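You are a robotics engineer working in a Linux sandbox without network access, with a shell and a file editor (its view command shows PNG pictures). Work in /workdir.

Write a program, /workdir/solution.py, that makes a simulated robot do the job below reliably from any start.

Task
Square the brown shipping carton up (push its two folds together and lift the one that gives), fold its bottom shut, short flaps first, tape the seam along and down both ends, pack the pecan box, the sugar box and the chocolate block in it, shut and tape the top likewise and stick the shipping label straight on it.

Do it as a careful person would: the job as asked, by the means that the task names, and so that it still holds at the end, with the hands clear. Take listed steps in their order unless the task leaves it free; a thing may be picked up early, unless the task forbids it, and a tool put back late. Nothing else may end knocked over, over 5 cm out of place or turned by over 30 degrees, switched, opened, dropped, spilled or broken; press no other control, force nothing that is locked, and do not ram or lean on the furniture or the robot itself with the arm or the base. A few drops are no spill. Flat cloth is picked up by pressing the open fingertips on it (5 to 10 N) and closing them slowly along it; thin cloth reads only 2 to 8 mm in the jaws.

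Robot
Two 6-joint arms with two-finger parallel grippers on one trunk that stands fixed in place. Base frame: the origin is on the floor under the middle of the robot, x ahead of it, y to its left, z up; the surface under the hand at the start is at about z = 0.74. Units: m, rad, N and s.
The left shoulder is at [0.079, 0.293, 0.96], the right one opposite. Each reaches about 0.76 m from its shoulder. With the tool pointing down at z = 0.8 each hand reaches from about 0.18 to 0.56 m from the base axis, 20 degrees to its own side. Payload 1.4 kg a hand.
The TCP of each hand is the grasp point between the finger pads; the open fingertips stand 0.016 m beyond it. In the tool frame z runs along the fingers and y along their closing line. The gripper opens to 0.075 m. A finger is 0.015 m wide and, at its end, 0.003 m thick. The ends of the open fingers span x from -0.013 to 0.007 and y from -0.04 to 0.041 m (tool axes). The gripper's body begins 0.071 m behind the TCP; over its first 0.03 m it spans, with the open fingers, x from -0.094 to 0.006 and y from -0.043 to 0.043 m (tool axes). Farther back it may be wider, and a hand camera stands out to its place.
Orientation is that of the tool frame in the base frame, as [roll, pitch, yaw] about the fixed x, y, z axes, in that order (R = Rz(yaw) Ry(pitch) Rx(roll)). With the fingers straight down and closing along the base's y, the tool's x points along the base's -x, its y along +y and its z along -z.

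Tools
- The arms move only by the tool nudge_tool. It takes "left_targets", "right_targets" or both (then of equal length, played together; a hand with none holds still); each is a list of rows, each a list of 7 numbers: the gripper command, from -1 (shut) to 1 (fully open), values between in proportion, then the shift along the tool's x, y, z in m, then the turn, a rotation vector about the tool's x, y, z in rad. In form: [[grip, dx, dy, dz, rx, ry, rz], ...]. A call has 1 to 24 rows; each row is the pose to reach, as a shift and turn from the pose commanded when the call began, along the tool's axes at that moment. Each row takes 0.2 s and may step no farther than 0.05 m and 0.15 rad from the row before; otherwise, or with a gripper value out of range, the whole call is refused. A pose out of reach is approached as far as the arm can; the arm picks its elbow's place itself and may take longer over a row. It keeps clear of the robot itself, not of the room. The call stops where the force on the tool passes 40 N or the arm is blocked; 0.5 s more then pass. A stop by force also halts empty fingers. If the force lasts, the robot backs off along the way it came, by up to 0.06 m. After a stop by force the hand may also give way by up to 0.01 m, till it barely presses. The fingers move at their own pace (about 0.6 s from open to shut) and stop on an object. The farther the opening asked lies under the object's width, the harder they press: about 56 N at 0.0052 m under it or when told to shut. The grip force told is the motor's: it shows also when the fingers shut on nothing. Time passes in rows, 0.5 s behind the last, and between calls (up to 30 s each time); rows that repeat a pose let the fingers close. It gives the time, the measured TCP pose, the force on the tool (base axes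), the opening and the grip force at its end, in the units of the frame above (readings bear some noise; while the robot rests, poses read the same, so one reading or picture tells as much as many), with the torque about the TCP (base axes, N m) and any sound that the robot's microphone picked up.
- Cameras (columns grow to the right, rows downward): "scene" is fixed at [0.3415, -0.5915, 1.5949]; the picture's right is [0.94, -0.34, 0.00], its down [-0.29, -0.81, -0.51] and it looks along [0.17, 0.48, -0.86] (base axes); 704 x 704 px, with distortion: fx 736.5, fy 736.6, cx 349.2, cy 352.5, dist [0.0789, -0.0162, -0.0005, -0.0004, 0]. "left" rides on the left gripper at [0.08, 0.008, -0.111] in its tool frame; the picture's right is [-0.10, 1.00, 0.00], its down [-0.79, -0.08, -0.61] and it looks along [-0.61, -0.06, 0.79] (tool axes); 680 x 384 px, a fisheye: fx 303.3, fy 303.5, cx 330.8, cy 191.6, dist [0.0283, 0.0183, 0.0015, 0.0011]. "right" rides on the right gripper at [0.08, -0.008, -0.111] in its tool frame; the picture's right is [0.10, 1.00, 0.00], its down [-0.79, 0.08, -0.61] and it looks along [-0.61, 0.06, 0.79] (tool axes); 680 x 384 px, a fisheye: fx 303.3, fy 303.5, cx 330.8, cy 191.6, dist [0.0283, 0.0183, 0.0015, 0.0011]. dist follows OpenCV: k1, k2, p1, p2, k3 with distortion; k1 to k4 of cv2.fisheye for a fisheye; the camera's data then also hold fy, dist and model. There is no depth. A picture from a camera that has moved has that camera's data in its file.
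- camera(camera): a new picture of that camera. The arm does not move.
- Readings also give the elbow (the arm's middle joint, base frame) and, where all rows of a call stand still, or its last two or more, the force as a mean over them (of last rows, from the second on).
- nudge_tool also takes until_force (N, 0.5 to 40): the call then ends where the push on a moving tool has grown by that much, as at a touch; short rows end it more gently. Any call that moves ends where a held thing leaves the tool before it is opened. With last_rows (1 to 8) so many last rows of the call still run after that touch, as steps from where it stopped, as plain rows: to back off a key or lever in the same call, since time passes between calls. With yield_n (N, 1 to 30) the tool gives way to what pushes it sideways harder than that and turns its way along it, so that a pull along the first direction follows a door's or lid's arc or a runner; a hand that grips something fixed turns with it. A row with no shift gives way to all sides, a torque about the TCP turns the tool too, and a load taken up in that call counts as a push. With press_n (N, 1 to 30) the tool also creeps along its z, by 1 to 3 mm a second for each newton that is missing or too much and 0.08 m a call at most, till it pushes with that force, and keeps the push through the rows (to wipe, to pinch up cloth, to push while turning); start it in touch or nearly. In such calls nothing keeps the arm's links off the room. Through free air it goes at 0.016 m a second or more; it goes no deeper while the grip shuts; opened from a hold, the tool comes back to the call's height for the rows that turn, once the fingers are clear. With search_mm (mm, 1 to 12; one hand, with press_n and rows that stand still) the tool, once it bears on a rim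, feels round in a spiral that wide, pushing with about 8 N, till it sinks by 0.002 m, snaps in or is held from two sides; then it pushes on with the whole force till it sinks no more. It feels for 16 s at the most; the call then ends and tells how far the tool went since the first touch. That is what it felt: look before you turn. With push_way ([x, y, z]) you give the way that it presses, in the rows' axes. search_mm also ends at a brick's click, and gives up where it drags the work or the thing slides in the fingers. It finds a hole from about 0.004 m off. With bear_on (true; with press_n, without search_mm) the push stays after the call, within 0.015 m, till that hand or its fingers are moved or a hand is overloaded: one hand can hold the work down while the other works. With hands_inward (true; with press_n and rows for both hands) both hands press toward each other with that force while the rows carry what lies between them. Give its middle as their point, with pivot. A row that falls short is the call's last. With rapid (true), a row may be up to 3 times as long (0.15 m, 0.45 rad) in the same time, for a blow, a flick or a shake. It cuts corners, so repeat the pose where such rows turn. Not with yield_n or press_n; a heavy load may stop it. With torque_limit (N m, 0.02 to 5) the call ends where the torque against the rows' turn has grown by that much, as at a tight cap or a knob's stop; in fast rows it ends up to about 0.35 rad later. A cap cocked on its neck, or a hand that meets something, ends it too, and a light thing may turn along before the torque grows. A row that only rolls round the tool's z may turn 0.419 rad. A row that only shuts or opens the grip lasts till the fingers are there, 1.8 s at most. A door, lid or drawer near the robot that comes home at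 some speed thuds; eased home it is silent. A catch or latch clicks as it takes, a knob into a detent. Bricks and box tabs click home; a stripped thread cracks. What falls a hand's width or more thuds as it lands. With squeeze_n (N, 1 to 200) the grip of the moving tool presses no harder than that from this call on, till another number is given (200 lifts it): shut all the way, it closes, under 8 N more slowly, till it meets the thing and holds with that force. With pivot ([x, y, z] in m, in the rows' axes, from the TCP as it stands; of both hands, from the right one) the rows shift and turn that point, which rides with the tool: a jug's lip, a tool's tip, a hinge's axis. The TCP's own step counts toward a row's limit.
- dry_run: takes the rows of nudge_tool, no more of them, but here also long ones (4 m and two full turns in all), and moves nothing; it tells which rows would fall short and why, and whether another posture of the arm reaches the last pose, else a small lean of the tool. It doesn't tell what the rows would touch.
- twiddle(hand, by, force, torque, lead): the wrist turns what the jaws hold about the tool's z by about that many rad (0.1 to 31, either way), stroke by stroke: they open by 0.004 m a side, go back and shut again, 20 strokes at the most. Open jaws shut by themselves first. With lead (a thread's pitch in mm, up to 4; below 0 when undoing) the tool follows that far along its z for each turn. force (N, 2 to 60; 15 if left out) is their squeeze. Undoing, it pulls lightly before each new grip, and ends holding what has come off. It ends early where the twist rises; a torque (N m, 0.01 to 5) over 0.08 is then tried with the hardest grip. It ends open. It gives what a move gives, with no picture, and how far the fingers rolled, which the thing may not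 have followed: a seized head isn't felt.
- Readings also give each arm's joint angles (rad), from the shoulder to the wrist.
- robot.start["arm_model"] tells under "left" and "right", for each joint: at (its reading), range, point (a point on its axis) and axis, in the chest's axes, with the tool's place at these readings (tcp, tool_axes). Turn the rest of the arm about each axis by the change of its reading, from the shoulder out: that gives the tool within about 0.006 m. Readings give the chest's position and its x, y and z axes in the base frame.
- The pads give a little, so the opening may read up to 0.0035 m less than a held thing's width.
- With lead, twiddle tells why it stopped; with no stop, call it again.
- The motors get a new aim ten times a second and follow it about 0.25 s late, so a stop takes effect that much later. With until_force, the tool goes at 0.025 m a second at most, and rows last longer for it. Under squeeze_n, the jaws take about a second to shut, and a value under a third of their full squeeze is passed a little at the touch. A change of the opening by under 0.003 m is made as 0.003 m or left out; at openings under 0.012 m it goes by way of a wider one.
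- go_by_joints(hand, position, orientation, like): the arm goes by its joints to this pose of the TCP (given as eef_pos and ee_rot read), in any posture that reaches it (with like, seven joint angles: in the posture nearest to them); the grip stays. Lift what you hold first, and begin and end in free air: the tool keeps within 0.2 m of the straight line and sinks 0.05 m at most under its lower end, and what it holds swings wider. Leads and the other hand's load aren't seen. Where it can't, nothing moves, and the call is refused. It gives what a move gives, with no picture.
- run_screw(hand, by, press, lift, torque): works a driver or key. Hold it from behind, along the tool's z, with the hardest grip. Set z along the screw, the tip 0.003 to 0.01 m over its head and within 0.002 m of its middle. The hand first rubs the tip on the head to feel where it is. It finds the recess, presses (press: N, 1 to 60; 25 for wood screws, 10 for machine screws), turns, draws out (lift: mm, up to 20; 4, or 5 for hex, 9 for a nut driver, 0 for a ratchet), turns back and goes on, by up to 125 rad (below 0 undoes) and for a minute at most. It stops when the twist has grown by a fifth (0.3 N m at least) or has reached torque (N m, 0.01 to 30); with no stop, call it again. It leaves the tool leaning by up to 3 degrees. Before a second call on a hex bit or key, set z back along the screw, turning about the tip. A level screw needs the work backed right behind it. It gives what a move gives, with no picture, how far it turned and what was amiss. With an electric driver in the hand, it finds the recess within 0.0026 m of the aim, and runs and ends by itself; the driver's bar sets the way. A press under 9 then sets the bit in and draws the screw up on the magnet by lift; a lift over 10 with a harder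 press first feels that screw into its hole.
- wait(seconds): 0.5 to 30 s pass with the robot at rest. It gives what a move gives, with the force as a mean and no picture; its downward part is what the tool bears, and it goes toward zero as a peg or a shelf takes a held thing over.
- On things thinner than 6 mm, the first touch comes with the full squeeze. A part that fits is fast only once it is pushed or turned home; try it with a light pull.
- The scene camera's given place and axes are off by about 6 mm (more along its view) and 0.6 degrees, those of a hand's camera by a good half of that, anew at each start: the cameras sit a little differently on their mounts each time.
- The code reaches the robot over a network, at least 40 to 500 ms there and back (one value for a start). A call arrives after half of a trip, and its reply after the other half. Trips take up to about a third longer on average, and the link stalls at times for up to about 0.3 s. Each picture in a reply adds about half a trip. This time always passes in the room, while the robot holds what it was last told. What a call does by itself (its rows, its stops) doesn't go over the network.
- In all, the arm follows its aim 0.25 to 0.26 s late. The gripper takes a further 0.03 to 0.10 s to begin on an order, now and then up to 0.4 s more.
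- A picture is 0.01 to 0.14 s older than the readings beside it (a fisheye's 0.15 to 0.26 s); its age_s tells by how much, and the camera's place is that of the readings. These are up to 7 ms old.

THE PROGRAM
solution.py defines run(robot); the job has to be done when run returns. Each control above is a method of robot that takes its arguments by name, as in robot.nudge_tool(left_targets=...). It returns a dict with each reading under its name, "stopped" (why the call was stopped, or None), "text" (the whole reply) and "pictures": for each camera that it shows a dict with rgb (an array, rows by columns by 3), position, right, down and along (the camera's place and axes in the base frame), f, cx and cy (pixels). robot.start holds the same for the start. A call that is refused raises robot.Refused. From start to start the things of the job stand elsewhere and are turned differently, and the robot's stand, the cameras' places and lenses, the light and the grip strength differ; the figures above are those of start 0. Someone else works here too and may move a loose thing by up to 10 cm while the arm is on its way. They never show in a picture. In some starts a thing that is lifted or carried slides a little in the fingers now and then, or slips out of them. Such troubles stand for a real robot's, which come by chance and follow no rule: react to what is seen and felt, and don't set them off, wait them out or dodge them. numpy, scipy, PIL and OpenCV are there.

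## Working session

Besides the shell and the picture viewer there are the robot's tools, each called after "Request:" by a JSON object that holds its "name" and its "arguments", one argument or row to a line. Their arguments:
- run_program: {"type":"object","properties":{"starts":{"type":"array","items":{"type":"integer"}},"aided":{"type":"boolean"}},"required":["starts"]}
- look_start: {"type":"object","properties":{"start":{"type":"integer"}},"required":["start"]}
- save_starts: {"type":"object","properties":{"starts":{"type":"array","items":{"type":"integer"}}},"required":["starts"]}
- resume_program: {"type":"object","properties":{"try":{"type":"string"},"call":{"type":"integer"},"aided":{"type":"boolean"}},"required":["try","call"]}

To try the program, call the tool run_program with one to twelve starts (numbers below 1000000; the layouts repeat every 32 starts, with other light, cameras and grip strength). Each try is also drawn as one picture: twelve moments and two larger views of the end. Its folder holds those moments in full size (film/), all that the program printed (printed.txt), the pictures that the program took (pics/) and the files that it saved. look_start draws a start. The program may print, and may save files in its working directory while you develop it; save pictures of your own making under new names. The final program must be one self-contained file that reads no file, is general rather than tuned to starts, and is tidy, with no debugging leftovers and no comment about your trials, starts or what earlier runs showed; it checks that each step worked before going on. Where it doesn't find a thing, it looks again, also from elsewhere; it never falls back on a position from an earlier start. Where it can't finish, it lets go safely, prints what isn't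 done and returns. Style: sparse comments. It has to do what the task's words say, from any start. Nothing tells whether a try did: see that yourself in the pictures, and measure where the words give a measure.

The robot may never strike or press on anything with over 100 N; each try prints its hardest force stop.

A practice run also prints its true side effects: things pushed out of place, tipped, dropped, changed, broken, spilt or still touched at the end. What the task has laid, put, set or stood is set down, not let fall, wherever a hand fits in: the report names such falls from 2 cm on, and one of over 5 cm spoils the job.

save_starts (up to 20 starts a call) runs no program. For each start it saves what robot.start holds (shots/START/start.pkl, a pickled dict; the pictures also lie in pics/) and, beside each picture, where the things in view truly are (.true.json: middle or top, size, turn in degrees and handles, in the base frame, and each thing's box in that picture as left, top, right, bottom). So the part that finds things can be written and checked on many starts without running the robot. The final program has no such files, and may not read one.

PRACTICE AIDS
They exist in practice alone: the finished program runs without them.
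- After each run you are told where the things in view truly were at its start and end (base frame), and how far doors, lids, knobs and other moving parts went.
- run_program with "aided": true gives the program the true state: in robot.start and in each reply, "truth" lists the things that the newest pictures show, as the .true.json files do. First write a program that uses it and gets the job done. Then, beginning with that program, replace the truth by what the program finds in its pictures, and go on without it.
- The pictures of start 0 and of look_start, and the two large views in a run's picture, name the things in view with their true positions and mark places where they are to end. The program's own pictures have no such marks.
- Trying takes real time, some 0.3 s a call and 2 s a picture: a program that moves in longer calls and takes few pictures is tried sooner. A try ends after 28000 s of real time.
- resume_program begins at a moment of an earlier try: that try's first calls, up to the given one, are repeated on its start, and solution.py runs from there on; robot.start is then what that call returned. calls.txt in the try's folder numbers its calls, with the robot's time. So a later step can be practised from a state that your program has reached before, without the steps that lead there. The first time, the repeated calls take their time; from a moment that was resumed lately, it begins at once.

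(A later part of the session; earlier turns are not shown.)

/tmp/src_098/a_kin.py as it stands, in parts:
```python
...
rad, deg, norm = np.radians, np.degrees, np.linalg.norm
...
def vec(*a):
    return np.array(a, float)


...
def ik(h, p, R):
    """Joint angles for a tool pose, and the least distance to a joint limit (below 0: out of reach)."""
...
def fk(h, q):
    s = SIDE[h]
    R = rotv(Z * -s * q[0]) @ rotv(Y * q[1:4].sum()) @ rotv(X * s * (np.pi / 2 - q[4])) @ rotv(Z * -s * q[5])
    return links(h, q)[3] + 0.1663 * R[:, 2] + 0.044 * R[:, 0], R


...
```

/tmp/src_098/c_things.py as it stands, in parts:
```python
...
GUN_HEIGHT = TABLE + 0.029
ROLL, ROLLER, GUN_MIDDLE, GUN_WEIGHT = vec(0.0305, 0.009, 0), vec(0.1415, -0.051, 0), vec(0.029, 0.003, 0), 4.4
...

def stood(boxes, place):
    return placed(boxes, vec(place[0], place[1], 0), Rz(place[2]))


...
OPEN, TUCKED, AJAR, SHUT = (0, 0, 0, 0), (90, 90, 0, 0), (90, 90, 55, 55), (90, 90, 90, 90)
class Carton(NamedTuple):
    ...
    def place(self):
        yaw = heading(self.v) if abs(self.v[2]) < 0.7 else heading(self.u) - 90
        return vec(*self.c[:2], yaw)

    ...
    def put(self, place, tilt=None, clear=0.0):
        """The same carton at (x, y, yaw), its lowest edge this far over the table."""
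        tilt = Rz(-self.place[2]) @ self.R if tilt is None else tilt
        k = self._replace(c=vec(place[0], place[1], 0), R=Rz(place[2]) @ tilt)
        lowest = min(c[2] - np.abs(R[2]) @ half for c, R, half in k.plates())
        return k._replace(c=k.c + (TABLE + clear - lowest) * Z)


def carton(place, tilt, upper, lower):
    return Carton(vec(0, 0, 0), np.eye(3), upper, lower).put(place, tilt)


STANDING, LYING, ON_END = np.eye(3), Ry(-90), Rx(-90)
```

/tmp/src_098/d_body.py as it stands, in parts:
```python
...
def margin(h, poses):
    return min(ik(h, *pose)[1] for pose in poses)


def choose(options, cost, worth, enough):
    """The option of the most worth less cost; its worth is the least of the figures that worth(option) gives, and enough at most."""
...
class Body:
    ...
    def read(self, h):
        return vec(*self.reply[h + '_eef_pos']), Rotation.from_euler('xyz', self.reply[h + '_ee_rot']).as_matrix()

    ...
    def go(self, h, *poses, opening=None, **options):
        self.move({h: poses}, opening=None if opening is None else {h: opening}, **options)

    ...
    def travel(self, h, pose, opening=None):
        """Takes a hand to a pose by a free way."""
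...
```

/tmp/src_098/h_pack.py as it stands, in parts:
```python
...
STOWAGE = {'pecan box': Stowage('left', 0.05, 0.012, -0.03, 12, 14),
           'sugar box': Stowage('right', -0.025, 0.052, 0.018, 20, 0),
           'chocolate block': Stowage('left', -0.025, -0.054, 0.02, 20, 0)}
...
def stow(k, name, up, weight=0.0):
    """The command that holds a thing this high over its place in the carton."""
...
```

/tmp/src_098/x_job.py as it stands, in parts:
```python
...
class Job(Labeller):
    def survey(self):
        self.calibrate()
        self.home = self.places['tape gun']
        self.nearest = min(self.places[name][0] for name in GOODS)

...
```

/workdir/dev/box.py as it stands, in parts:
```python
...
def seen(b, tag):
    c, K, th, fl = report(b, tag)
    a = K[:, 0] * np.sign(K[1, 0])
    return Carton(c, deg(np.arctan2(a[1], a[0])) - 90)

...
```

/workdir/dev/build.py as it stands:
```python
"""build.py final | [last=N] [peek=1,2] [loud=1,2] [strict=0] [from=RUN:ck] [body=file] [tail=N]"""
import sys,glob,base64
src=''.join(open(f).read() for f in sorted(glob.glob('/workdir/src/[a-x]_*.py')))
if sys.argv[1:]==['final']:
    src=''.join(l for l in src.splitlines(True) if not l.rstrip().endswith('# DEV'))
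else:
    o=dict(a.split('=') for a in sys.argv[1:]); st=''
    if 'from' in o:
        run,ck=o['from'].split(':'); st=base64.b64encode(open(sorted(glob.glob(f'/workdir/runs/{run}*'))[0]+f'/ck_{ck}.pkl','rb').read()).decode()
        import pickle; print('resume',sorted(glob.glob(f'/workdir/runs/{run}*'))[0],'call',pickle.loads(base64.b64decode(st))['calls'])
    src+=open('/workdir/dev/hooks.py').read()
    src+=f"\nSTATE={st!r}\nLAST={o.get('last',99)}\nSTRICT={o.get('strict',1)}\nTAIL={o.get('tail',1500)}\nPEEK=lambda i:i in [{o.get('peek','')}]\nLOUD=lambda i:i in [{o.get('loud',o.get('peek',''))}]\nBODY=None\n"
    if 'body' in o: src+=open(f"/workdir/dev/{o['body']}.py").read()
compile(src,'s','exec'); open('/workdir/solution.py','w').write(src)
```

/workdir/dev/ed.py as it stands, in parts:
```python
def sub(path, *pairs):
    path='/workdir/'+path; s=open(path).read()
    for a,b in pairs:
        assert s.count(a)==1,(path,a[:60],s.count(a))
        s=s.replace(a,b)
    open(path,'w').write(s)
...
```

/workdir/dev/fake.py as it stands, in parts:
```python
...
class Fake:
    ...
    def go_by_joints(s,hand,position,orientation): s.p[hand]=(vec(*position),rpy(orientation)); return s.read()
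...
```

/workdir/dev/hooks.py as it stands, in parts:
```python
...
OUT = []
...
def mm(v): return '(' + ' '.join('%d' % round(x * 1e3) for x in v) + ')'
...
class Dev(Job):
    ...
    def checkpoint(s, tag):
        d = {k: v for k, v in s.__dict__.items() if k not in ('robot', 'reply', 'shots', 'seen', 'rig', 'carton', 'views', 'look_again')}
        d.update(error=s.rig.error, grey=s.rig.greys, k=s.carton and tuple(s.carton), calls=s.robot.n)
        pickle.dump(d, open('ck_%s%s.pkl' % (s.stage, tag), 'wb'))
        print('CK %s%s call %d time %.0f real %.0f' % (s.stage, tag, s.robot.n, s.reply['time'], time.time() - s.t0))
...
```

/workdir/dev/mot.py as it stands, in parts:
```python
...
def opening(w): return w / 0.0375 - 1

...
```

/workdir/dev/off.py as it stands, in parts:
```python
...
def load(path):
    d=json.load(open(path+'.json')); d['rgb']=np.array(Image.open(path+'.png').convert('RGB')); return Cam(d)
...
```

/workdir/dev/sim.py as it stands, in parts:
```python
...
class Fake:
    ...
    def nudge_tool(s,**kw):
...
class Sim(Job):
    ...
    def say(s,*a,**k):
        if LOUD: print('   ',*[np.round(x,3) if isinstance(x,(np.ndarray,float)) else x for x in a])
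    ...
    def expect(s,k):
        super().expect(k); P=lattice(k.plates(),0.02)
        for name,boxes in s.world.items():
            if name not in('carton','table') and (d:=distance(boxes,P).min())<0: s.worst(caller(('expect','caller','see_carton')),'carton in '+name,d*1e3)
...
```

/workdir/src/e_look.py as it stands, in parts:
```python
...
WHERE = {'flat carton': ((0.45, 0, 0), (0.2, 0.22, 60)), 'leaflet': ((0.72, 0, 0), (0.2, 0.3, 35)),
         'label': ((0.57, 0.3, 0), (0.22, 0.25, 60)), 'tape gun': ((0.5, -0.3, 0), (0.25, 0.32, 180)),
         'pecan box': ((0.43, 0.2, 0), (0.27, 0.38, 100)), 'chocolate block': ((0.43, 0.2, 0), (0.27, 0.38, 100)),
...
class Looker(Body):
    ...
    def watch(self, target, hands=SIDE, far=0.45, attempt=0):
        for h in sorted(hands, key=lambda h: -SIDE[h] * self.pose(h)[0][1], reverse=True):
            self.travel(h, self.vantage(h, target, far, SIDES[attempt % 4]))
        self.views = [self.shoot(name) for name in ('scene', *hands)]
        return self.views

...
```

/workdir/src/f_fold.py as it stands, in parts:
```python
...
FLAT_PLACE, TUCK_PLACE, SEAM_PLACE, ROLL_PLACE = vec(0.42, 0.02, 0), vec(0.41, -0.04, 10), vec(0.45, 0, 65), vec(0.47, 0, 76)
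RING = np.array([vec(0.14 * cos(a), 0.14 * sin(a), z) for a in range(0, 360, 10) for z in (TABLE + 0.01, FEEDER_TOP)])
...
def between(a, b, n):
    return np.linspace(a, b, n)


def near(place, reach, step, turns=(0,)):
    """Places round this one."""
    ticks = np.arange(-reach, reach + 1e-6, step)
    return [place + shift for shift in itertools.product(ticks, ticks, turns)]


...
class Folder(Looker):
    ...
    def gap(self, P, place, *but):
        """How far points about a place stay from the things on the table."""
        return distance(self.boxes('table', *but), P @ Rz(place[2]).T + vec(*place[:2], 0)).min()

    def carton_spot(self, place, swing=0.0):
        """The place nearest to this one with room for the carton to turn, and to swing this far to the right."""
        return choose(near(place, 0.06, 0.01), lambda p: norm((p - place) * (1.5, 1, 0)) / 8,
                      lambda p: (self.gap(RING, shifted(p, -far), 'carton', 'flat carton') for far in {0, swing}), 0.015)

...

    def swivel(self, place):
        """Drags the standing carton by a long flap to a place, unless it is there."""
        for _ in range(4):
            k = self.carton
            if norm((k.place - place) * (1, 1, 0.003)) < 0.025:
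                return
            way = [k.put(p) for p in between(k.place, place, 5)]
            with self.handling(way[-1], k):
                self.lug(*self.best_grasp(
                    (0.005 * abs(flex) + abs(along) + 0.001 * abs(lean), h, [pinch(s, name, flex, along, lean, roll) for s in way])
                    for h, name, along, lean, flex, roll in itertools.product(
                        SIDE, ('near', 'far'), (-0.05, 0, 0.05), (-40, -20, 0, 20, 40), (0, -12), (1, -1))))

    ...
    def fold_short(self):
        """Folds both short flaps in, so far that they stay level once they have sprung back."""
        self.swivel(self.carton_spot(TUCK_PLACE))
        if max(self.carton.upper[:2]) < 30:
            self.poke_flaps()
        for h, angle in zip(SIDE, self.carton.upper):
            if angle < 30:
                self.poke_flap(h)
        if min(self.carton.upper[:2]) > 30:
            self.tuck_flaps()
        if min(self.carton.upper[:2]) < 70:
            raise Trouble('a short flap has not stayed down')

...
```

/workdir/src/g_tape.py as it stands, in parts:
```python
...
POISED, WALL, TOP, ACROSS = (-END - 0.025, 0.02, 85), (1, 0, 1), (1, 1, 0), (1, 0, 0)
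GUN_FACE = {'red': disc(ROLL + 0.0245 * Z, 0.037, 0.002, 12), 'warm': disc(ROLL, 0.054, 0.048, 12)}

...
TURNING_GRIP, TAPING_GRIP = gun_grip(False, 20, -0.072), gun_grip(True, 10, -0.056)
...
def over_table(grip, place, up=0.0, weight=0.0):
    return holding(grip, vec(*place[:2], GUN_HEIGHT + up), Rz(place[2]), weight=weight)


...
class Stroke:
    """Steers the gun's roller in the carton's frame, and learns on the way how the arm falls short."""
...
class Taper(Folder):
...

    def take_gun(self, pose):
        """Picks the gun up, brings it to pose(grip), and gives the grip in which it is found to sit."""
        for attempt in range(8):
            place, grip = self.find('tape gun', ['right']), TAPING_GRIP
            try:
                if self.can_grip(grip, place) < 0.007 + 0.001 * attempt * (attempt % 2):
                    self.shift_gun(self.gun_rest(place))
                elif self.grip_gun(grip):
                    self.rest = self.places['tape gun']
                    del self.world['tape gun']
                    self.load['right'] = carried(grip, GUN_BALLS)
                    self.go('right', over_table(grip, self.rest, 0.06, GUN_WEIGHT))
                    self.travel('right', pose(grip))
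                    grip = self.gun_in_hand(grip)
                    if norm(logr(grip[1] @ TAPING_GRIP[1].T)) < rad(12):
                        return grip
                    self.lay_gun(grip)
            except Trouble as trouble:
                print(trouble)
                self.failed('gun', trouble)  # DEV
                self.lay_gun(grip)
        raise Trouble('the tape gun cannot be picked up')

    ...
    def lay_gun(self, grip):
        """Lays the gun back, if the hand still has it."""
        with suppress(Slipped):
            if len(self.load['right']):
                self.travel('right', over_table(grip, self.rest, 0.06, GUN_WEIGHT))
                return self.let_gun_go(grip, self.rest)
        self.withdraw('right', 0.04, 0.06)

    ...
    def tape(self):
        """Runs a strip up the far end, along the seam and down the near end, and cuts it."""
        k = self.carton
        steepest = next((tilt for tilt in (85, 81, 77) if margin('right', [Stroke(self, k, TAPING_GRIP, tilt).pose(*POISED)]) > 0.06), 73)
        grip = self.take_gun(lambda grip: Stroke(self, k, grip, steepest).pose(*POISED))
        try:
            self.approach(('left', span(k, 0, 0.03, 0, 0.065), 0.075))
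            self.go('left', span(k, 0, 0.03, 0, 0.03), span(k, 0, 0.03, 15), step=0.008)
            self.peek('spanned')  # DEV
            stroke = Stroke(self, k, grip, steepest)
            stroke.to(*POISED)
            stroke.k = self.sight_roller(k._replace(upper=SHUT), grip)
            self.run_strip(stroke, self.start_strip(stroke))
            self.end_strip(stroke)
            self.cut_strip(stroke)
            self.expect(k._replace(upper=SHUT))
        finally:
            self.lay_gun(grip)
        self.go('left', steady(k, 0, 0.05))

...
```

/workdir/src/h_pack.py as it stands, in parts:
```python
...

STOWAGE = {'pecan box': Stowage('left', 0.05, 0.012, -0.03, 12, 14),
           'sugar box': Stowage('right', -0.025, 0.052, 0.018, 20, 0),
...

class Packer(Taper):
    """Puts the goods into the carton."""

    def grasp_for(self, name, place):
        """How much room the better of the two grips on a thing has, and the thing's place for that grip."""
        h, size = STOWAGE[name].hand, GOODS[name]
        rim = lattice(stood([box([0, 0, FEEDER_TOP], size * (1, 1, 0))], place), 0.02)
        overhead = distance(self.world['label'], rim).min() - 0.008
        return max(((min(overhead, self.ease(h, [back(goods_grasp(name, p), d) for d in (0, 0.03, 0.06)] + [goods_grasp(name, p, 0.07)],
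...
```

```bash
cd /workdir; cat > /tmp/e.py <<'E'
exec(open('/workdir/dev/ed.py').read())
sub('src/g_tape.py',
('''    def take_gun(self, pose):
        """Picks the gun up, brings it to pose(grip), and gives the grip in which it is found to sit."""
''','''    def gun_way(self, grip, k, end):
        """Poses from the gun's resting place to the carton's far end; it is turned upright low over the table, and well within reach."""
        first, room, arm = over_table(grip, self.rest, 0.03, GUN_WEIGHT), self.room('right'), (GUN_MIDDLE - grip[0]) @ grip[1]
        (q0, c0), (q1, c1) = ((ik('right', p, R)[0], p + R @ arm) for p, R in (first, end))
        stops, way, low = np.array([c0, TURNING_SPOT, TURNING_SPOT, c1 - 0.13 * k.v, c1]), [first], 0
        for t in between(0.1, 0.9, 9):
            R, c = fk('right', q0 + t * (q1 - q0))[1], vec(*(np.interp(t, (0, 0.25, 0.55, 0.9, 1), x) for x in stops.T))
            for z in max(c[2], low) + between(0, 0.1, 11):
                pose = vec(*c[:2], z) - R @ arm, R
                q, spare = ik('right', *pose)
                if spare > 0.05 and room(q) > 0.02:
                    way, low = way + [pose], min(z, c1[2])
                    break
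            else:
                return way
        return way

    def take_gun(self, k, pose):
        """Picks the gun up, brings it to pose(grip) at the carton, and gives the grip in which it is found to sit."""
'''),
('''                    self.go('right', over_table(grip, self.rest, 0.06, GUN_WEIGHT))
                    self.travel('right', pose(grip))
''','''                    self.way = self.gun_way(grip, k, pose(grip))
                    self.say('way', len(self.way), *(p for p, _ in self.way[::3]))  # DEV
                    self.go('right', *self.way, step=0.04, turn=0.14)
                    self.travel('right', pose(grip))
'''),
('''                self.travel('right', over_table(grip, self.rest, 0.06, GUN_WEIGHT))
                return''','''                way = self.way[:6]
                self.travel('right', way.pop())
                self.go('right', *way[:0:-1], over_table(grip, self.rest, 0.03, GUN_WEIGHT), step=0.04, turn=0.14)
                return'''),
("self.take_gun(lambda grip:","self.take_gun(k, lambda grip:"),
("GUN_FACE = {","TURNING_SPOT = vec(0.47, -0.3, GUN_HEIGHT + 0.03)\nGUN_FACE = {"))
sub('src/c_things.py',("def stood(","def stood("))
sub('src/e_look.py',("'tape gun': ((0.5, -0.3, 0), (0.25, 0.32, 180))","'tape gun': ((0.53, -0.3, 0), (0.33, 0.35, 180))"))
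sub('src/h_pack.py',
('''            self.swivel(self.carton_spot(TUCK_PLACE))
''','''            if stow_reach(self.carton, name) < 0.002 or abs(self.carton.place[2] - STOW_PLACE[2]) > 15:
                self.swivel(choose(near(STOW_PLACE, 0.06, 0.01), lambda p: norm(p - STOW_PLACE) / 8,
                                   lambda p: [self.gap(RING, p, 'carton') + 0.02, stow_reach(self.carton.put(p), name)], 0.02), 0.01)
'''),
('''class Packer(Taper):''','''def stow_reach(k, name):
    return 0.1 * margin(STOWAGE[name].hand, [stow(k, name, up, 2) for up in (0, 0.1, 0.21)])


class Packer(Taper):'''),
("STOWAGE = {","STOW_PLACE = vec(0.39, -0.02, 10)\nSTOWAGE = {"))
sub('src/f_fold.py',("def swivel(self, place):","def swivel(self, place, within=0.025):"),("(1, 1, 0.003)) < 0.025:","(1, 1, 0.003)) < within:"))
E
python3 /tmp/e.py; python3 dev/sim.py 0 3 6 22 26 4 9 loud=1 2>&1 | grep -E "way|calls|Error" | cut -c1-250
```

```text
    way 10 [ 0.517 -0.446  0.818] [ 0.521 -0.368  0.834] [ 0.536 -0.306  0.912] [ 0.57  -0.188  1.201]
    way 10 [ 0.517 -0.446  0.818] [ 0.521 -0.368  0.834] [ 0.537 -0.306  0.901] [ 0.575 -0.187  1.123]
0 calls 390 rows 2651 pics 142 13s 
    way 10 [ 0.543 -0.394  0.819] [ 0.522 -0.368  0.852] [ 0.538 -0.307  0.911] [ 0.571 -0.189  1.201]
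    way 10 [ 0.543 -0.394  0.819] [ 0.522 -0.368  0.832] [ 0.538 -0.307  0.9  ] [ 0.575 -0.188  1.123]
3 calls 389 rows 2633 pics 142 13s 
    way 2 [ 0.572 -0.313  0.821]
    way 10 [ 0.572 -0.313  0.821] [ 0.523 -0.368  0.859] [ 0.541 -0.308  0.91 ] [ 0.576 -0.189  1.123]
6 calls 400 rows 2665 pics 148 13s [1]square:237 carton in sugar box -2; [1]part_walls:204 r tape gun -8; [1]part_walls:206 r tape gun -8; [1]part_walls:207 r tape gun -1
    way 10 [ 0.518 -0.46   0.818] [ 0.521 -0.368  0.833] [ 0.538 -0.307  0.911] [ 0.573 -0.2    1.198]
    way 10 [ 0.518 -0.46   0.818] [ 0.521 -0.368  0.833] [ 0.538 -0.307  0.9  ] [ 0.577 -0.199  1.12 ]
22 calls 379 rows 2562 pics 139 15s [1]part_walls:204 r sugar box -1; [1]part_walls:207 r sugar box -3
    way 10 [ 0.521 -0.455  0.818] [ 0.52  -0.368  0.835] [ 0.536 -0.306  0.913] [ 0.57  -0.188  1.201]
    way 10 [ 0.521 -0.455  0.818] [ 0.518 -0.369  0.916] [ 0.527 -0.315  0.962] [ 0.518 -0.232  1.121]
26 calls 386 rows 2641 pics 145 15s [1]part_walls:204 r tape gun -4; [1]part_walls:206 r tape gun -4; [10]run_strip:276 r trunk -1; [10]cut_strip:299 r trunk -5
    way 10 [ 0.526 -0.434  0.818] [ 0.521 -0.368  0.834] [ 0.537 -0.306  0.912] [ 0.57  -0.188  1.201]
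    way 10 [ 0.526 -0.434  0.818] [ 0.521 -0.368  0.834] [ 0.537 -0.306  0.901] [ 0.575 -0.188  1.123]
4 calls 398 rows 2705 pics 148 16s [1]square:237 carton in sugar box -3; [1]part_walls:204 r tape gun -2; [1]part_walls:206 r tape gun -2; [1]handling:168 carton in sugar box -1; [1]handling:175 carton in sugar box -1
    way 10 [ 0.495 -0.484  0.817] [ 0.52  -0.368  0.836] [ 0.535 -0.305  0.913] [ 0.57  -0.188  1.201]
    way 10 [ 0.495 -0.484  0.817] [ 0.52  -0.368  0.835] [ 0.536 -0.307  0.902] [ 0.574 -0.197  1.122]
9 calls 390 rows 2637 pics 142 17s 
```

```bash
cd /workdir; cat dev/b6.py | head -20; cat > dev/b7.py <<'E'

def arm_drop(job, n):
    spy = job.robot; real = spy.robot
    def nudge(**kw):
        rows = kw.get('right_targets')
        if rows and len(job.load['right']) and job.drop is not None:
            if job.drop < len(rows):
                rows = [list(r) for r in rows[:job.drop + 3]]; rows += [list(rows[-1])] * (job.drop + 3 - len(rows)) if len(rows) < 22 else []
                for r in rows[job.drop:]: r[0] = 0.5
                job.drop = None; r = real.nudge_tool(right_targets=rows); spy.n += 2
                r = dict(real.go_by_joints(hand='right', position=list(r['right_eef_pos']), orientation=list(r['right_ee_rot'])))
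                r['stopped'] = 'the held thing left the tool'; job.opening['right'] = 0.056
                return r
            job.drop -= len(rows)
        spy.n += 1
        return real.nudge_tool(**kw)
    spy.nudge_tool = nudge; job.drop = n

def BODY(job):
    job.survey(); job.stage = 4
    rng = np.random.default_rng(int(job.home[0] * 1e5))
    class Landed(Exception): pass
    for trial in range(7):
        k = carton(SEAM_PLACE, STANDING, AJAR, SHUT if rng.random() < 0.5 else OPEN); job.expect(k)
        n = int(rng.integers(10, 36)); arm_drop(job, n)
        def failed(name, trouble):
            if isinstance(trouble, Slipped): job.lay_gun(TAPING_GRIP); raise Landed
            OUT.append('FAIL %s' % trouble)
        job.failed = failed
        try:
            grip = job.take_gun(k, lambda grip: Stroke(job, k, grip).pose(*POISED))
            left, job.drop = job.drop, None
            job.lay_gun(grip); OUT.append('no drop: rows %d' % (n - left)); continue
        except Landed: pass
        except Trouble as t: OUT.append('END %s' % t); return
        job.drop = None
        job.watch(vec(0.55, -0.3, 0.77), ['right'], 0.36, 0)
        t = job.seen.get('red tape gun')
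        OUT.append('row %d -> %s' % (n, t and '%s y%d t%d' % (mm(t['centre']), t['yaw'], t['tilt'])))
        if not t or t['tilt'] > 8:
            job.checkpoint('down')
            for a in (1, 2, 3):
                with suppress(Trouble): job.watch(vec(*(t['centre'] if t else (0.55, -0.3, 0.77))), ['right'], 0.36, a)
            return
E
python3 dev/build.py body=b7 peek=99 loud=99 tail=600
```

```text
def BODY(job):
    job.stage = 1; h = 'left'; R = Rz(-40) @ Ry(-50) @ DOWN; P = vec(0.45, 0.05, 0.752)
    job.travel('right', around('right', vec(0.44, 0, 0.76), *ROUND_TRIP[0]), 0.075)
    job.travel(h, touch(h, P + 0.12 * Z, R), 0)
    def lag(): return norm(job.sent[h][0] - job.read(h)[0]) * 1e3, deg(norm(logr(job.sent[h][1] @ job.read(h)[1].T))), deg(np.abs(ik(h, *job.sent[h])[0] - ik(h, *job.read(h))[0]).max())
    for df, step, hold in ((24, 0.015, 0), (24, 0.005, 0), (8, 0.015, 0), (4, 0.015, 0), (2, 0.015, 0), (2, 0.003, 0), (4, 0.015, 6), (24, 0.04, 0)):
        job.go(h, touch(h, P + 0.02 * Z, R), touch(h, P, R)); last = None
        try:
            for f in np.arange(df, 24.1, df):
                t0 = job.reply['time']; pose = touch(h, P, R, -f * Z); a = job.sent[h]
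                job.go(h, *[pose] * (1 + hold), step=step); last = (f, *np.round(lag()), job.reply[h + '_contact_force'][2])
            res = 'ok'
        except Trouble as t:
            res = '%s f=%d dt=%.1f want %d' % (str(t)[:62], f, job.reply['time'] - t0, norm(pose[0] - a[0]) * 1e3); print(job.reply['text'][:900])
        OUT.append('%s/%d/%d %s %s' % (df, step * 1e3, hold, last and ' '.join('%d' % x for x in last), res))
        job.go(h, job.pose(h)); job.go(h, touch(h, P + 0.03 * Z, R))
BODY=BODY
```

Request:
{"name": "run_program", "arguments": {
  "starts": [1,2,5,7,10,11,12,31],
  "aided": true
}}

```text
start 1: the program ran to its end; ended at 123 s after 71 calls; force stops 0; side effects: none; picture: runs/100_start1/film.png
truly, at the start (base frame, m): pecan box middle [0.453, 0.21, 0.762], turned -87.0 degrees; brown shipping carton inside top [0.425, 0.0, 0.823], turned -90.0 degrees; sugar box middle [0.365, -0.35, 0.762], turned -92.0 degrees; chocolate block middle [0.348, 0.23, 0.753], turned 180.0 degrees; shipping label middle [0.568, 0.21, 0.815], turned -90.0 degrees; brown shipping carton back bottom flap middle [0.379, -0.16, 0.751], turned to 0.0 degrees (shut 90.0, open 0.0); brown shipping carton front bottom flap middle [0.379, 0.0, 0.742], turned to 0.0 degrees (shut 90.0, open 0.0); brown shipping carton right bottom flap middle [0.383, -0.19, 0.745], turned to -0.0 degrees (shut 90.0, open 0.0); brown shipping carton left bottom flap middle [0.383, 0.03, 0.748], turned to 0.0 degrees (shut 90.0, open 0.0); brown shipping carton back wall middle [0.475, -0.16, 0.751], turned to 178.0 degrees (shut 90.0, open 0.0); brown shipping carton right wall middle [0.475, -0.19, 0.745], turned to 2.0 degrees (shut 90.0, open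 0.0); brown shipping carton left wall middle [0.475, 0.03, 0.748], turned to 2.0 degrees (shut 90.0, open 0.0); brown shipping carton back top flap middle [0.571, -0.16, 0.751], turned to 0.0 degrees (shut 90.0, open 0.0); brown shipping carton front top flap middle [0.571, 0.0, 0.742], turned to 0.0 degrees (shut 90.0, open 0.0); brown shipping carton right top flap middle [0.567, -0.19, 0.745], turned to -0.0 degrees (shut 90.0, open 0.0); brown shipping carton left top flap middle [0.567, 0.03, 0.748], turned to 0.0 degrees (shut 90.0, open 0.0)
truly, at the end (base frame, m): brown shipping carton middle [0.474, 0.0, 0.746], turned -90.0 degrees; pecan box middle [0.453, 0.21, 0.762], turned -87.0 degrees; brown shipping carton inside top [0.424, -0.003, 0.827], turned -90.0 degrees; sugar box middle [0.365, -0.35, 0.762], turned -92.0 degrees; chocolate block middle [0.348, 0.23, 0.753], turned 180.0 degrees; shipping label middle [0.568, 0.21, 0.815], turned -90.0 degrees; brown shipping carton right wall middle [0.475, -0.19, 0.742], turned to 2.0 degrees (shut 90.0, open 0.0); red tape gun middle [0.593, -0.163, 0.797], turned -164.0 degrees; brown shipping carton right top flap middle [0.567, -0.189, 0.742], turned to 0.0 degrees (shut 90.0, open 0.0); brown shipping carton right bottom flap middle [0.382, -0.19, 0.742], turned to 0.1 degrees (shut 90.0, open 0.0); brown shipping carton back wall middle [0.474, -0.16, 0.749], turned to 178.0 degrees (shut 90.0, open 0.0); label feeder middle [0.594, 0.21, 0.777], turned -90.0 degrees; brown shipping carton left bottom flap middle [0.381, 0.03, 0.753], turned to 0.0 degrees (shut 90.0, open 0.0); brown shipping carton back top flap middle [0.571, -0.159, 0.749], turned to 0.4 degrees (shut 90.0, open 0.0); brown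 shipping carton back bottom flap middle [0.378, -0.16, 0.749], turned to 0.0 degrees (shut 90.0, open 0.0); brown shipping carton left wall middle [0.473, 0.03, 0.753], turned to 2.0 degrees (shut 90.0, open 0.0)
truly, parts that move: brown shipping carton back bottom flap turns from 90 (shut) to 0 (open) degrees: 0 at the start, 0 to 0 on the way, 0 at the end; brown shipping carton front bottom flap turns from 90 (shut) to 0 (open) degrees: 0 at the start, 0 to 0.1 on the way, 0.1 at the end; brown shipping carton right bottom flap turns from 90 (shut) to 0 (open) degrees: -0 at the start, -0 to 0.1 on the way, 0.1 at the end; brown shipping carton left bottom flap turns from 90 (shut) to 0 (open) degrees: 0 at the start, 0 to 0 on the way, 0 at the end; brown shipping carton back wall turns from 90 (shut) to 0 (open) degrees: 178 at the start, 178 to 178 on the way, 178 at the end; brown shipping carton right wall turns from 90 (shut) to 0 (open) degrees: 2 at the start, 2 to 2 on the way, 2 at the end; brown shipping carton left wall turns from 90 (shut) to 0 (open) degrees: 2 at the start, 2 to 2 on the way, 2 at the end; brown shipping carton back top flap turns from 90 (shut) to 0 (open) degrees: 0 at the start, 0 to 0.4 on the way, 0.4 at the end
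rot: [3.14, 0.513, 1.923]
left_contact_force: [0.3, -0.3, -0.4]
left_torque: [0.0, -0.01, 0.01]
left_width: 0.0749
left_gripper_force: 0.0
left_joint angles: [-0.035, -0.063, 0.0, 1.848, 1.18, 1.086, -1.21]
left_elbow: [0.0639, 0.2998, 1.223
the held thing left the tool
                                                                                                                                                                                                                                                                                                                                                                                                                                                                                                                                                                                                                                                                                                                                                                                                                                                                                                                                                                                                                                                                                                                                                                                                                                                                                                                                                                                                                                                                                                                                                                                                                                                                                                                                         
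SLIP #65 7.9s r(564 -228 1112)
row 23 -> (593 -163 797) y-164 t92
Traceback (most recent call last):
  File "solution.py", line 2309, in develop
    BODY(job) if BODY else job.work()
    ~~~~^^^^^
  File "solution.py", line 2362, in BODY
    job.checkpoint('down')
    ~~~~~~~~~~~~~~^^^^^^^^
  File "solution.py", line 2286, in checkpoint
    pickle.dump(d, open('ck_%s%s.pkl' % (s.stage, tag), 'wb'))
    ~~~~~~~~~~~^^^^^^^^^^^^^^^^^^^^^^^^^^^^^^^^^^^^^^^^^^^^^^^
AttributeError: Can't get local object 'BODY.<locals>.failed'

calls 71 time 122 real 247

start 2: the program ran to its end; ended at 216 s after 152 calls; force stops 1, the hardest at 40 N; side effects: none; picture: runs/100_start2/film.png
truly, at the start (base frame, m): pecan box middle [0.379, 0.396, 0.762], turned -109.0 degrees; brown shipping carton inside top [0.367, 0.157, 0.823], turned -125.0 degrees; sugar box middle [0.312, -0.25, 0.762], turned -111.0 degrees; chocolate block middle [0.273, 0.351, 0.753], turned 81.0 degrees; shipping label middle [0.478, 0.347, 0.815], turned -87.0 degrees; label feeder middle [0.504, 0.349, 0.777], turned -87.0 degrees; brown shipping carton left bottom flap middle [0.349, 0.206, 0.748], turned to 0.0 degrees (shut 90.0, open 0.0); brown shipping carton front bottom flap middle [0.328, 0.183, 0.742], turned to 0.0 degrees (shut 90.0, open 0.0); brown shipping carton left wall middle [0.425, 0.153, 0.748], turned to 2.0 degrees (shut 90.0, open 0.0); red tape gun middle [0.555, -0.271, 0.769], turned 12.0 degrees; brown shipping carton right top flap middle [0.376, -0.08, 0.745], turned to -0.0 degrees (shut 90.0, open 0.0); brown shipping carton back top flap middle [0.396, -0.058, 0.751], turned to 0.0 degrees (shut 90.0, open 0.0); brown shipping carton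 left top flap middle [0.501, 0.101, 0.748], turned to 0.0 degrees (shut 90.0, open 0.0); brown shipping carton right wall middle [0.299, -0.028, 0.745], turned to 2.0 degrees (shut 90.0, open 0.0); brown shipping carton back bottom flap middle [0.237, 0.052, 0.751], turned to 0.0 degrees (shut 90.0, open 0.0); brown shipping carton front top flap middle [0.487, 0.074, 0.742], turned to 0.0 degrees (shut 90.0, open 0.0)
truly, at the end (base frame, m): brown shipping carton middle [0.409, 0.128, 0.742], turned -126.0 degrees; pecan box middle [0.379, 0.396, 0.762], turned -109.0 degrees; brown shipping carton inside top [0.369, 0.157, 0.823], turned -126.0 degrees; sugar box middle [0.312, -0.25, 0.762], turned -111.0 degrees; chocolate block middle [0.273, 0.351, 0.753], turned 81.0 degrees; shipping label middle [0.478, 0.347, 0.815], turned -87.0 degrees; red tape gun middle [0.667, -0.055, 0.769], turned 107.0 degrees; brown shipping carton front top flap middle [0.486, 0.071, 0.742], turned to 0.0 degrees (shut 90.0, open 0.0); brown shipping carton left top flap middle [0.501, 0.097, 0.748], turned to 0.0 degrees (shut 90.0, open 0.0); leaflet middle [0.784, 0.122, 0.873], turned -84.0 degrees; brown shipping carton left bottom flap middle [0.352, 0.207, 0.748], turned to 0.0 degrees (shut 90.0, open 0.0); brown shipping carton back top flap middle [0.392, -0.058, 0.751], turned to 0.0 degrees (shut 90.0, open 0.0); brown shipping carton front bottom flap middle [0.331, 0.185, 0.742], turned to 0.0 degrees (shut 90.0, open 0.0); brown shipping carton right top flap middle [0.371, -0.08, 0.745], turned to -0.0 degrees (shut 90.0, open 0.0); brown shipping carton left wall middle [0.427, 0.152, 0.748], turned to 2.0 degrees (shut 90.0, open 0.0); label feeder middle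 [0.504, 0.349, 0.777], turned -87.0 degrees
truly, parts that move: brown shipping carton left bottom flap turns from 90 (shut) to 0 (open) degrees: 0 at the start, 0 to 0 on the way, 0 at the end; brown shipping carton front bottom flap turns from 90 (shut) to 0 (open) degrees: 0 at the start, 0 to 0 on the way, 0 at the end; brown shipping carton left wall turns from 90 (shut) to 0 (open) degrees: 2 at the start, 2 to 2 on the way, 2 at the end; brown shipping carton right top flap turns from 90 (shut) to 0 (open) degrees: -0 at the start, -0 to -0 on the way, -0 at the end; brown shipping carton back top flap turns from 90 (shut) to 0 (open) degrees: 0 at the start, 0 to 0 on the way, 0 at the end; brown shipping carton left top flap turns from 90 (shut) to 0 (open) degrees: 0 at the start, 0 to 0 on the way, 0 at the end; brown shipping carton right wall turns from 90 (shut) to 0 (open) degrees: 2 at the start, 2 to 2 on the way, 2 at the end; brown shipping carton back bottom flap turns from 90 (shut) to 0 (open) degrees: 0 at the start, 0 to 0 on the way, 0 at the end
 passed its limit at 40 N (the readings are from after the stop); the commanded pose is now the measured one
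stopped in row 5 (right hand): the force on the tool passed its limit at 40 N (the readings are from after the stop); the commanded pose is now the measured one
                                                                                                                                                                                                                                                                                                                                                                                                                                                                                                                                                                                                                                                                                                                                                                                                                                                                                                                                                                                                                                                                                                                                                                                                                                                                                                                                                                                                                                                                                                                                                                                                                                                                                                   
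SLIP #66 5.9s r(533 -329 878)
row 15 -> (537 -296 769) y138 t0
SLIP #92 6.0s r(566 -188 1201)
row 20 -> (665 -118 769) y130 t0
FAIL the right hand has no free way to [ 0.55 -0.13  0.83]
FAIL the right hand has no free way to [ 0.55 -0.12  0.83]
FAIL the right hand has no free way to [ 0.55 -0.12  0.83]
FAIL the right hand has no free way to [ 0.55 -0.12  0.83]
FAIL stopped in row 5 (right hand): the force on the tool passed its limit at 40 N (the readings are from after the stop); the commanded pose is now the measured one
END the tape gun cannot be picked up
calls 152 time 216 real 383

start 5: the program ran to its end; ended at 112 s after 74 calls; force stops 0; side effects: none; picture: runs/100_start5/film.png
truly, at the start (base frame, m): pecan box middle [0.442, 0.373, 0.762], turned 73.0 degrees; brown shipping carton inside top [0.422, 0.098, 0.823], turned -95.0 degrees; sugar box middle [0.345, -0.241, 0.762], turned -80.0 degrees; chocolate block middle [0.31, 0.326, 0.753], turned -73.0 degrees; shipping label middle [0.542, 0.306, 0.815], turned -95.0 degrees; brown shipping carton back bottom flap middle [0.363, -0.057, 0.751], turned to 0.0 degrees (shut 90.0, open 0.0); brown shipping carton right bottom flap middle [0.364, -0.088, 0.745], turned to -0.0 degrees (shut 90.0, open 0.0); brown shipping carton front bottom flap middle [0.376, 0.102, 0.742], turned to 0.0 degrees (shut 90.0, open 0.0); brown shipping carton left bottom flap middle [0.382, 0.132, 0.748], turned to 0.0 degrees (shut 90.0, open 0.0); brown shipping carton back wall middle [0.459, -0.065, 0.751], turned to 178.0 degrees (shut 90.0, open 0.0); brown shipping carton right wall middle [0.456, -0.095, 0.745], turned to 2.0 degrees (shut 90.0, open 0.0); label feeder middle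 [0.568, 0.304, 0.777], turned -95.0 degrees; brown shipping carton left wall middle [0.474, 0.124, 0.748], turned to 2.0 degrees (shut 90.0, open 0.0); brown shipping carton back top flap middle [0.555, -0.073, 0.751], turned to 0.0 degrees (shut 90.0, open 0.0); brown shipping carton right top flap middle [0.549, -0.103, 0.745], turned to -0.0 degrees (shut 90.0, open 0.0); brown shipping carton front top flap middle [0.568, 0.087, 0.742], turned to 0.0 degrees (shut 90.0, open 0.0)
truly, at the end (base frame, m): brown shipping carton middle [0.469, 0.104, 0.742], turned -94.0 degrees; pecan box middle [0.442, 0.373, 0.762], turned 73.0 degrees; brown shipping carton inside top [0.419, 0.107, 0.824], turned -94.0 degrees; sugar box middle [0.345, -0.241, 0.762], turned -80.0 degrees; chocolate block middle [0.31, 0.326, 0.753], turned -73.0 degrees; shipping label middle [0.542, 0.306, 0.815], turned -95.0 degrees; red tape gun middle [0.66, -0.314, 0.768], turned -145.0 degrees; brown shipping carton left bottom flap middle [0.378, 0.14, 0.748], turned to 0.2 degrees (shut 90.0, open 0.0); brown shipping carton front bottom flap middle [0.372, 0.11, 0.742], turned to 0.0 degrees (shut 90.0, open 0.0); brown shipping carton left wall middle [0.471, 0.134, 0.748], turned to 2.0 degrees (shut 90.0, open 0.0); label feeder middle [0.568, 0.304, 0.777], turned -95.0 degrees; brown shipping carton left top flap middle [0.563, 0.128, 0.748], turned to 0.2 degrees (shut 90.0, open 0.0); brown shipping carton front top flap middle [0.565, 0.098, 0.742], turned to -0.0 degrees (shut 90.0, open 0.0); brown shipping carton back bottom flap middle [0.362, -0.049, 0.751], turned to 0.1 degrees (shut 90.0, open 0.0); brown shipping carton right wall middle [0.456, -0.086, 0.745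], turned to 2.0 degrees (shut 90.0, open 0.0); brown shipping carton right top flap middle [0.548, -0.092, 0.745], turned to 0.0 degrees (shut 90.0, open 0.0)
truly, parts that move: brown shipping carton back bottom flap turns from 90 (shut) to 0 (open) degrees: 0 at the start, 0 to 0.1 on the way, 0.1 at the end; brown shipping carton right bottom flap turns from 90 (shut) to 0 (open) degrees: -0 at the start, -0 to -0 on the way, -0 at the end; brown shipping carton front bottom flap turns from 90 (shut) to 0 (open) degrees: 0 at the start, 0 to 0 on the way, 0 at the end; brown shipping carton left bottom flap turns from 90 (shut) to 0 (open) degrees: 0 at the start, 0 to 0.2 on the way, 0.2 at the end; brown shipping carton back wall turns from 90 (shut) to 0 (open) degrees: 178 at the start, 178 to 178 on the way, 178 at the end; brown shipping carton right wall turns from 90 (shut) to 0 (open) degrees: 2 at the start, 2 to 2 on the way, 2 at the end; brown shipping carton left wall turns from 90 (shut) to 0 (open) degrees: 2 at the start, 2 to 2 on the way, 2 at the end; brown shipping carton back top flap turns from 90 (shut) to 0 (open) degrees: 0 at the start, 0 to 0.1 on the way, 0.1 at the end
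11, 1.92]
left_contact_force: [0.3, 0.2, -0.1]
left_torque: [0.01, -0.01, -0.01]
left_width: 0.0749
left_gripper_force: 0.0
left_joint angles: [-0.033, -0.072, 0.0, 1.857, 1.182, 1.087, -1.211]
left_elbow: [0.061, 0.3, 1.2231
the held thing left the tool
#71 off right 8
                                                                                                                                                                                                                                                                                                                                                                                                                                                                                                                                                                                                                                                                                                                                                                                                                                                                                                                                                                                                                                                                                                                                                                                                                                                                                                                                                                                                                                                                                                                                                                                                                                                                                                                                        
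SLIP #67 7.9s r(568 -203 1169)
row 25 -> (660 -314 768) y-145 t177
Traceback (most recent call last):
  File "solution.py", line 2309, in develop
    BODY(job) if BODY else job.work()
    ~~~~^^^^^
  File "solution.py", line 2362, in BODY
    job.checkpoint('down')
    ~~~~~~~~~~~~~~^^^^^^^^
  File "solution.py", line 2286, in checkpoint
    pickle.dump(d, open('ck_%s%s.pkl' % (s.stage, tag), 'wb'))
    ~~~~~~~~~~~^^^^^^^^^^^^^^^^^^^^^^^^^^^^^^^^^^^^^^^^^^^^^^^
AttributeError: Can't get local object 'BODY.<locals>.failed'

calls 74 time 112 real 233

start 7: the program ran to its end; ended at 222 s after 149 calls; force stops 0; side effects: none; picture: runs/100_start7/film.png
truly, at the start (base frame, m): brown shipping carton middle [0.475, 0.05, 0.742], turned -90.0 degrees; pecan box middle [0.453, 0.26, 0.762], turned -87.0 degrees; brown shipping carton inside top [0.425, 0.05, 0.823], turned -90.0 degrees; sugar box middle [0.321, -0.37, 0.762], turned -70.0 degrees; chocolate block middle [0.331, 0.239, 0.753], turned -89.0 degrees; shipping label middle [0.568, 0.26, 0.815], turned -90.0 degrees; brown shipping carton back bottom flap middle [0.379, -0.11, 0.751], turned to 0.0 degrees (shut 90.0, open 0.0); brown shipping carton right bottom flap middle [0.383, -0.14, 0.745], turned to -0.0 degrees (shut 90.0, open 0.0); brown shipping carton back wall middle [0.475, -0.11, 0.751], turned to 178.0 degrees (shut 90.0, open 0.0); brown shipping carton right wall middle [0.475, -0.14, 0.745], turned to 2.0 degrees (shut 90.0, open 0.0); brown shipping carton front bottom flap middle [0.379, 0.05, 0.742], turned to 0.0 degrees (shut 90.0, open 0.0); brown shipping carton left bottom flap middle [0.383, 0.08, 0.748], turned to 0.0 degrees (shut 90.0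, open 0.0); label feeder middle [0.594, 0.26, 0.777], turned -90.0 degrees; brown shipping carton left wall middle [0.475, 0.08, 0.748], turned to 2.0 degrees (shut 90.0, open 0.0); brown shipping carton back top flap middle [0.571, -0.11, 0.751], turned to 0.0 degrees (shut 90.0, open 0.0); brown shipping carton right top flap middle [0.567, -0.14, 0.745], turned to -0.0 degrees (shut 90.0, open 0.0)
truly, at the end (base frame, m): brown shipping carton middle [0.484, 0.065, 0.742], turned -84.0 degrees; pecan box middle [0.453, 0.26, 0.762], turned -87.0 degrees; brown shipping carton inside top [0.434, 0.059, 0.824], turned -84.0 degrees; sugar box middle [0.321, -0.37, 0.762], turned -70.0 degrees; chocolate block middle [0.331, 0.239, 0.753], turned -89.0 degrees; shipping label middle [0.568, 0.26, 0.815], turned -90.0 degrees; red tape gun middle [0.456, -0.334, 0.769], turned 155.0 degrees; brown shipping carton left bottom flap middle [0.388, 0.085, 0.748], turned to 0.0 degrees (shut 90.0, open 0.0); brown shipping carton left wall middle [0.48, 0.095, 0.748], turned to 2.0 degrees (shut 90.0, open 0.0); label feeder middle [0.594, 0.26, 0.777], turned -90.0 degrees; brown shipping carton front bottom flap middle [0.388, 0.054, 0.742], turned to -0.0 degrees (shut 90.0, open 0.0); brown shipping carton left top flap middle [0.572, 0.105, 0.748], turned to 0.0 degrees (shut 90.0, open 0.0); brown shipping carton front top flap middle [0.579, 0.076, 0.742], turned to 0.4 degrees (shut 90.0, open 0.0); brown shipping carton back bottom flap middle [0.406, -0.105, 0.752], turned to -0.6 degrees (shut 90.0, open 0.0)
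truly, parts that move: brown shipping carton back bottom flap turns from 90 (shut) to 0 (open) degrees: 0 at the start, -0.6 to 0.4 on the way, -0.6 at the end; brown shipping carton right bottom flap turns from 90 (shut) to 0 (open) degrees: -0 at the start, -0.1 to 0.4 on the way, 0.4 at the end; brown shipping carton back wall turns from 90 (shut) to 0 (open) degrees: 178 at the start, 178 to 178 on the way, 178 at the end; brown shipping carton right wall turns from 90 (shut) to 0 (open) degrees: 2 at the start, 2 to 2 on the way, 2 at the end; brown shipping carton front bottom flap turns from 90 (shut) to 0 (open) degrees: 0 at the start, 0 to 0 on the way, -0 at the end; brown shipping carton left bottom flap turns from 90 (shut) to 0 (open) degrees: 0 at the start, 0 to 0 on the way, 0 at the end; brown shipping carton left wall turns from 90 (shut) to 0 (open) degrees: 2 at the start, 2 to 2 on the way, 2 at the end; brown shipping carton back top flap turns from 90 (shut) to 0 (open) degrees: 0 at the start, 0 to 0 on the way, 0 at the end
the right hand has no free way to [ 0.5  -0.36  0.83]
#138 saw tape gu (436 -341 154) e(-20 -7 -1) 0.81 1.6
the right hand has no free way to [ 0.5  -0.35  0.83]
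#145 saw tape gu (435 -341 154) e(-21 -7 -1) 0.81 1.6
the right hand has no free way to [ 0.5  -0.35  0.83]
                                                                                                                                                                                                                                                                                                                                                                                                                                                                                                                                                                                                                                                                                                                                                                                                                                                                                                                                                                                                                                                                                                                                                                                                                                                                                                                                                                                                                                                                                                                                                                                                                                                                                                                                                                                                                                                                                                                                                                
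SLIP #66 6.2s r(536 -308 908)
row 17 -> (554 -277 772) y152 t4
OFF r 19
OFF r 25
OFF r 26
OFF r 29
FAIL the right hand has no free way to [ 0.5  -0.36  0.83]
FAIL the right hand has no free way to [ 0.5  -0.35  0.83]
FAIL the right hand has no free way to [ 0.5  -0.35  0.83]
END the tape gun cannot be picked up
calls 149 time 222 real 380

start 10: the program ran to its end; ended at 113 s after 73 calls; force stops 0; side effects: none; picture: runs/100_start10/film.png
truly, at the start (base frame, m): brown shipping carton middle [0.402, 0.057, 0.742], turned -82.0 degrees; pecan box middle [0.449, 0.386, 0.762], turned -100.0 degrees; brown shipping carton inside top [0.353, 0.049, 0.823], turned -82.0 degrees; sugar box middle [0.401, -0.325, 0.762], turned -86.0 degrees; chocolate block middle [0.408, 0.248, 0.753], turned 94.0 degrees; shipping label middle [0.607, 0.24, 0.815], turned -110.0 degrees; brown shipping carton back bottom flap middle [0.33, -0.116, 0.751], turned to 0.0 degrees (shut 90.0, open 0.0); brown shipping carton front bottom flap middle [0.306, 0.043, 0.742], turned to 0.0 degrees (shut 90.0, open 0.0); brown shipping carton left bottom flap middle [0.306, 0.073, 0.748], turned to 0.0 degrees (shut 90.0, open 0.0); brown shipping carton right bottom flap middle [0.338, -0.145, 0.745], turned to -0.0 degrees (shut 90.0, open 0.0); brown shipping carton back wall middle [0.425, -0.102, 0.751], turned to 178.0 degrees (shut 90.0, open 0.0); brown shipping carton left wall middle [0.397, 0.086, 0.748], turned to 2.0 degrees (shut 90.0, open 0.0); brown shipping carton right wall middle [0.429, -0.132, 0.745], turned to 2.0 degrees (shut 90.0, open 0.0); brown shipping carton left top flap middle [0.489, 0.1, 0.748], turned to 0.0 degrees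 (shut 90.0, open 0.0); brown shipping carton back top flap middle [0.52, -0.088, 0.751], turned to 0.0 degrees (shut 90.0, open 0.0); brown shipping carton front top flap middle [0.497, 0.071, 0.742], turned to 0.0 degrees (shut 90.0, open 0.0)
truly, at the end (base frame, m): brown shipping carton middle [0.397, 0.059, 0.742], turned -81.0 degrees; pecan box middle [0.449, 0.386, 0.762], turned -100.0 degrees; brown shipping carton inside top [0.348, 0.051, 0.824], turned -81.0 degrees; sugar box middle [0.397, -0.327, 0.762], turned -86.0 degrees; chocolate block middle [0.408, 0.248, 0.753], turned 94.0 degrees; shipping label middle [0.607, 0.24, 0.815], turned -110.0 degrees; red tape gun middle [0.622, -0.367, 0.767], turned 152.0 degrees; brown shipping carton left wall middle [0.392, 0.089, 0.748], turned to 2.0 degrees (shut 90.0, open 0.0); brown shipping carton left bottom flap middle [0.301, 0.074, 0.748], turned to 0.5 degrees (shut 90.0, open 0.0); brown shipping carton left top flap middle [0.483, 0.104, 0.748], turned to 0.2 degrees (shut 90.0, open 0.0); brown shipping carton front bottom flap middle [0.302, 0.044, 0.742], turned to -0.1 degrees (shut 90.0, open 0.0); brown shipping carton front top flap middle [0.492, 0.074, 0.742], turned to 0.2 degrees (shut 90.0, open 0.0); label feeder middle [0.632, 0.231, 0.777], turned -110.0 degrees; brown shipping carton right wall middle [0.427, -0.129, 0.745], turned to 2.0 degrees (shut 90.0, open 0.0); brown shipping carton right bottom flap middle [0.336, -0.143, 0.745], turned to 0.0 degrees (shut 90.0, open 0.0); brown shipping carton right top flap middle [0.518, -0.114, 0.745], turned to 0.4 degrees (shut 90.0, open 0.0)
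truly, parts that move: brown shipping carton back bottom flap turns from 90 (shut) to 0 (open) degrees: 0 at the start, 0 to 0 on the way, 0 at the end; brown shipping carton front bottom flap turns from 90 (shut) to 0 (open) degrees: 0 at the start, -0.1 to 0 on the way, -0.1 at the end; brown shipping carton left bottom flap turns from 90 (shut) to 0 (open) degrees: 0 at the start, 0 to 0.5 on the way, 0.5 at the end; brown shipping carton right bottom flap turns from 90 (shut) to 0 (open) degrees: -0 at the start, -0 to -0 on the way, 0 at the end; brown shipping carton back wall turns from 90 (shut) to 0 (open) degrees: 178 at the start, 178 to 178 on the way, 178 at the end; brown shipping carton left wall turns from 90 (shut) to 0 (open) degrees: 2 at the start, 2 to 2 on the way, 2 at the end; brown shipping carton right wall turns from 90 (shut) to 0 (open) degrees: 2 at the start, 2 to 2 on the way, 2 at the end; brown shipping carton left top flap turns from 90 (shut) to 0 (open) degrees: 0 at the start, 0 to 0.2 on the way, 0.2 at the end
ot: [-3.14, 0.513, 1.922]
left_contact_force: [-0.1, 0.5, 1.0]
left_torque: [-0.05, -0.03, -0.01]
left_width: 0.0751
left_gripper_force: 0.0
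left_joint angles: [-0.037, -0.065, 0.0, 1.857, 1.176, 1.086, -1.213]
left_elbow: [0.0628, 0.3001, 1
the held thing left the tool
                                                                                                                                                                                                                                                                                                                                                                                                                                                                                                                                                                                                                                                                                                                                                                                                                                                                                                                                                                                                                                                                                                                                                                                                                                                                                                                                                                                                                                                                                                                                                                                                                                                                                                                                          
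SLIP #67 2.1s r(601 -79 1115)
row 29 -> (622 -367 767) y152 t176
Traceback (most recent call last):
  File "solution.py", line 2309, in develop
    BODY(job) if BODY else job.work()
    ~~~~^^^^^
  File "solution.py", line 2362, in BODY
    job.checkpoint('down')
    ~~~~~~~~~~~~~~^^^^^^^^
  File "solution.py", line 2286, in checkpoint
    pickle.dump(d, open('ck_%s%s.pkl' % (s.stage, tag), 'wb'))
    ~~~~~~~~~~~^^^^^^^^^^^^^^^^^^^^^^^^^^^^^^^^^^^^^^^^^^^^^^^
AttributeError: Can't get local object 'BODY.<locals>.failed'

calls 73 time 113 real 245

start 11: the program ran to its end; ended at 298 s after 211 calls; force stops 0; side effects: none; picture: runs/100_start11/film.png
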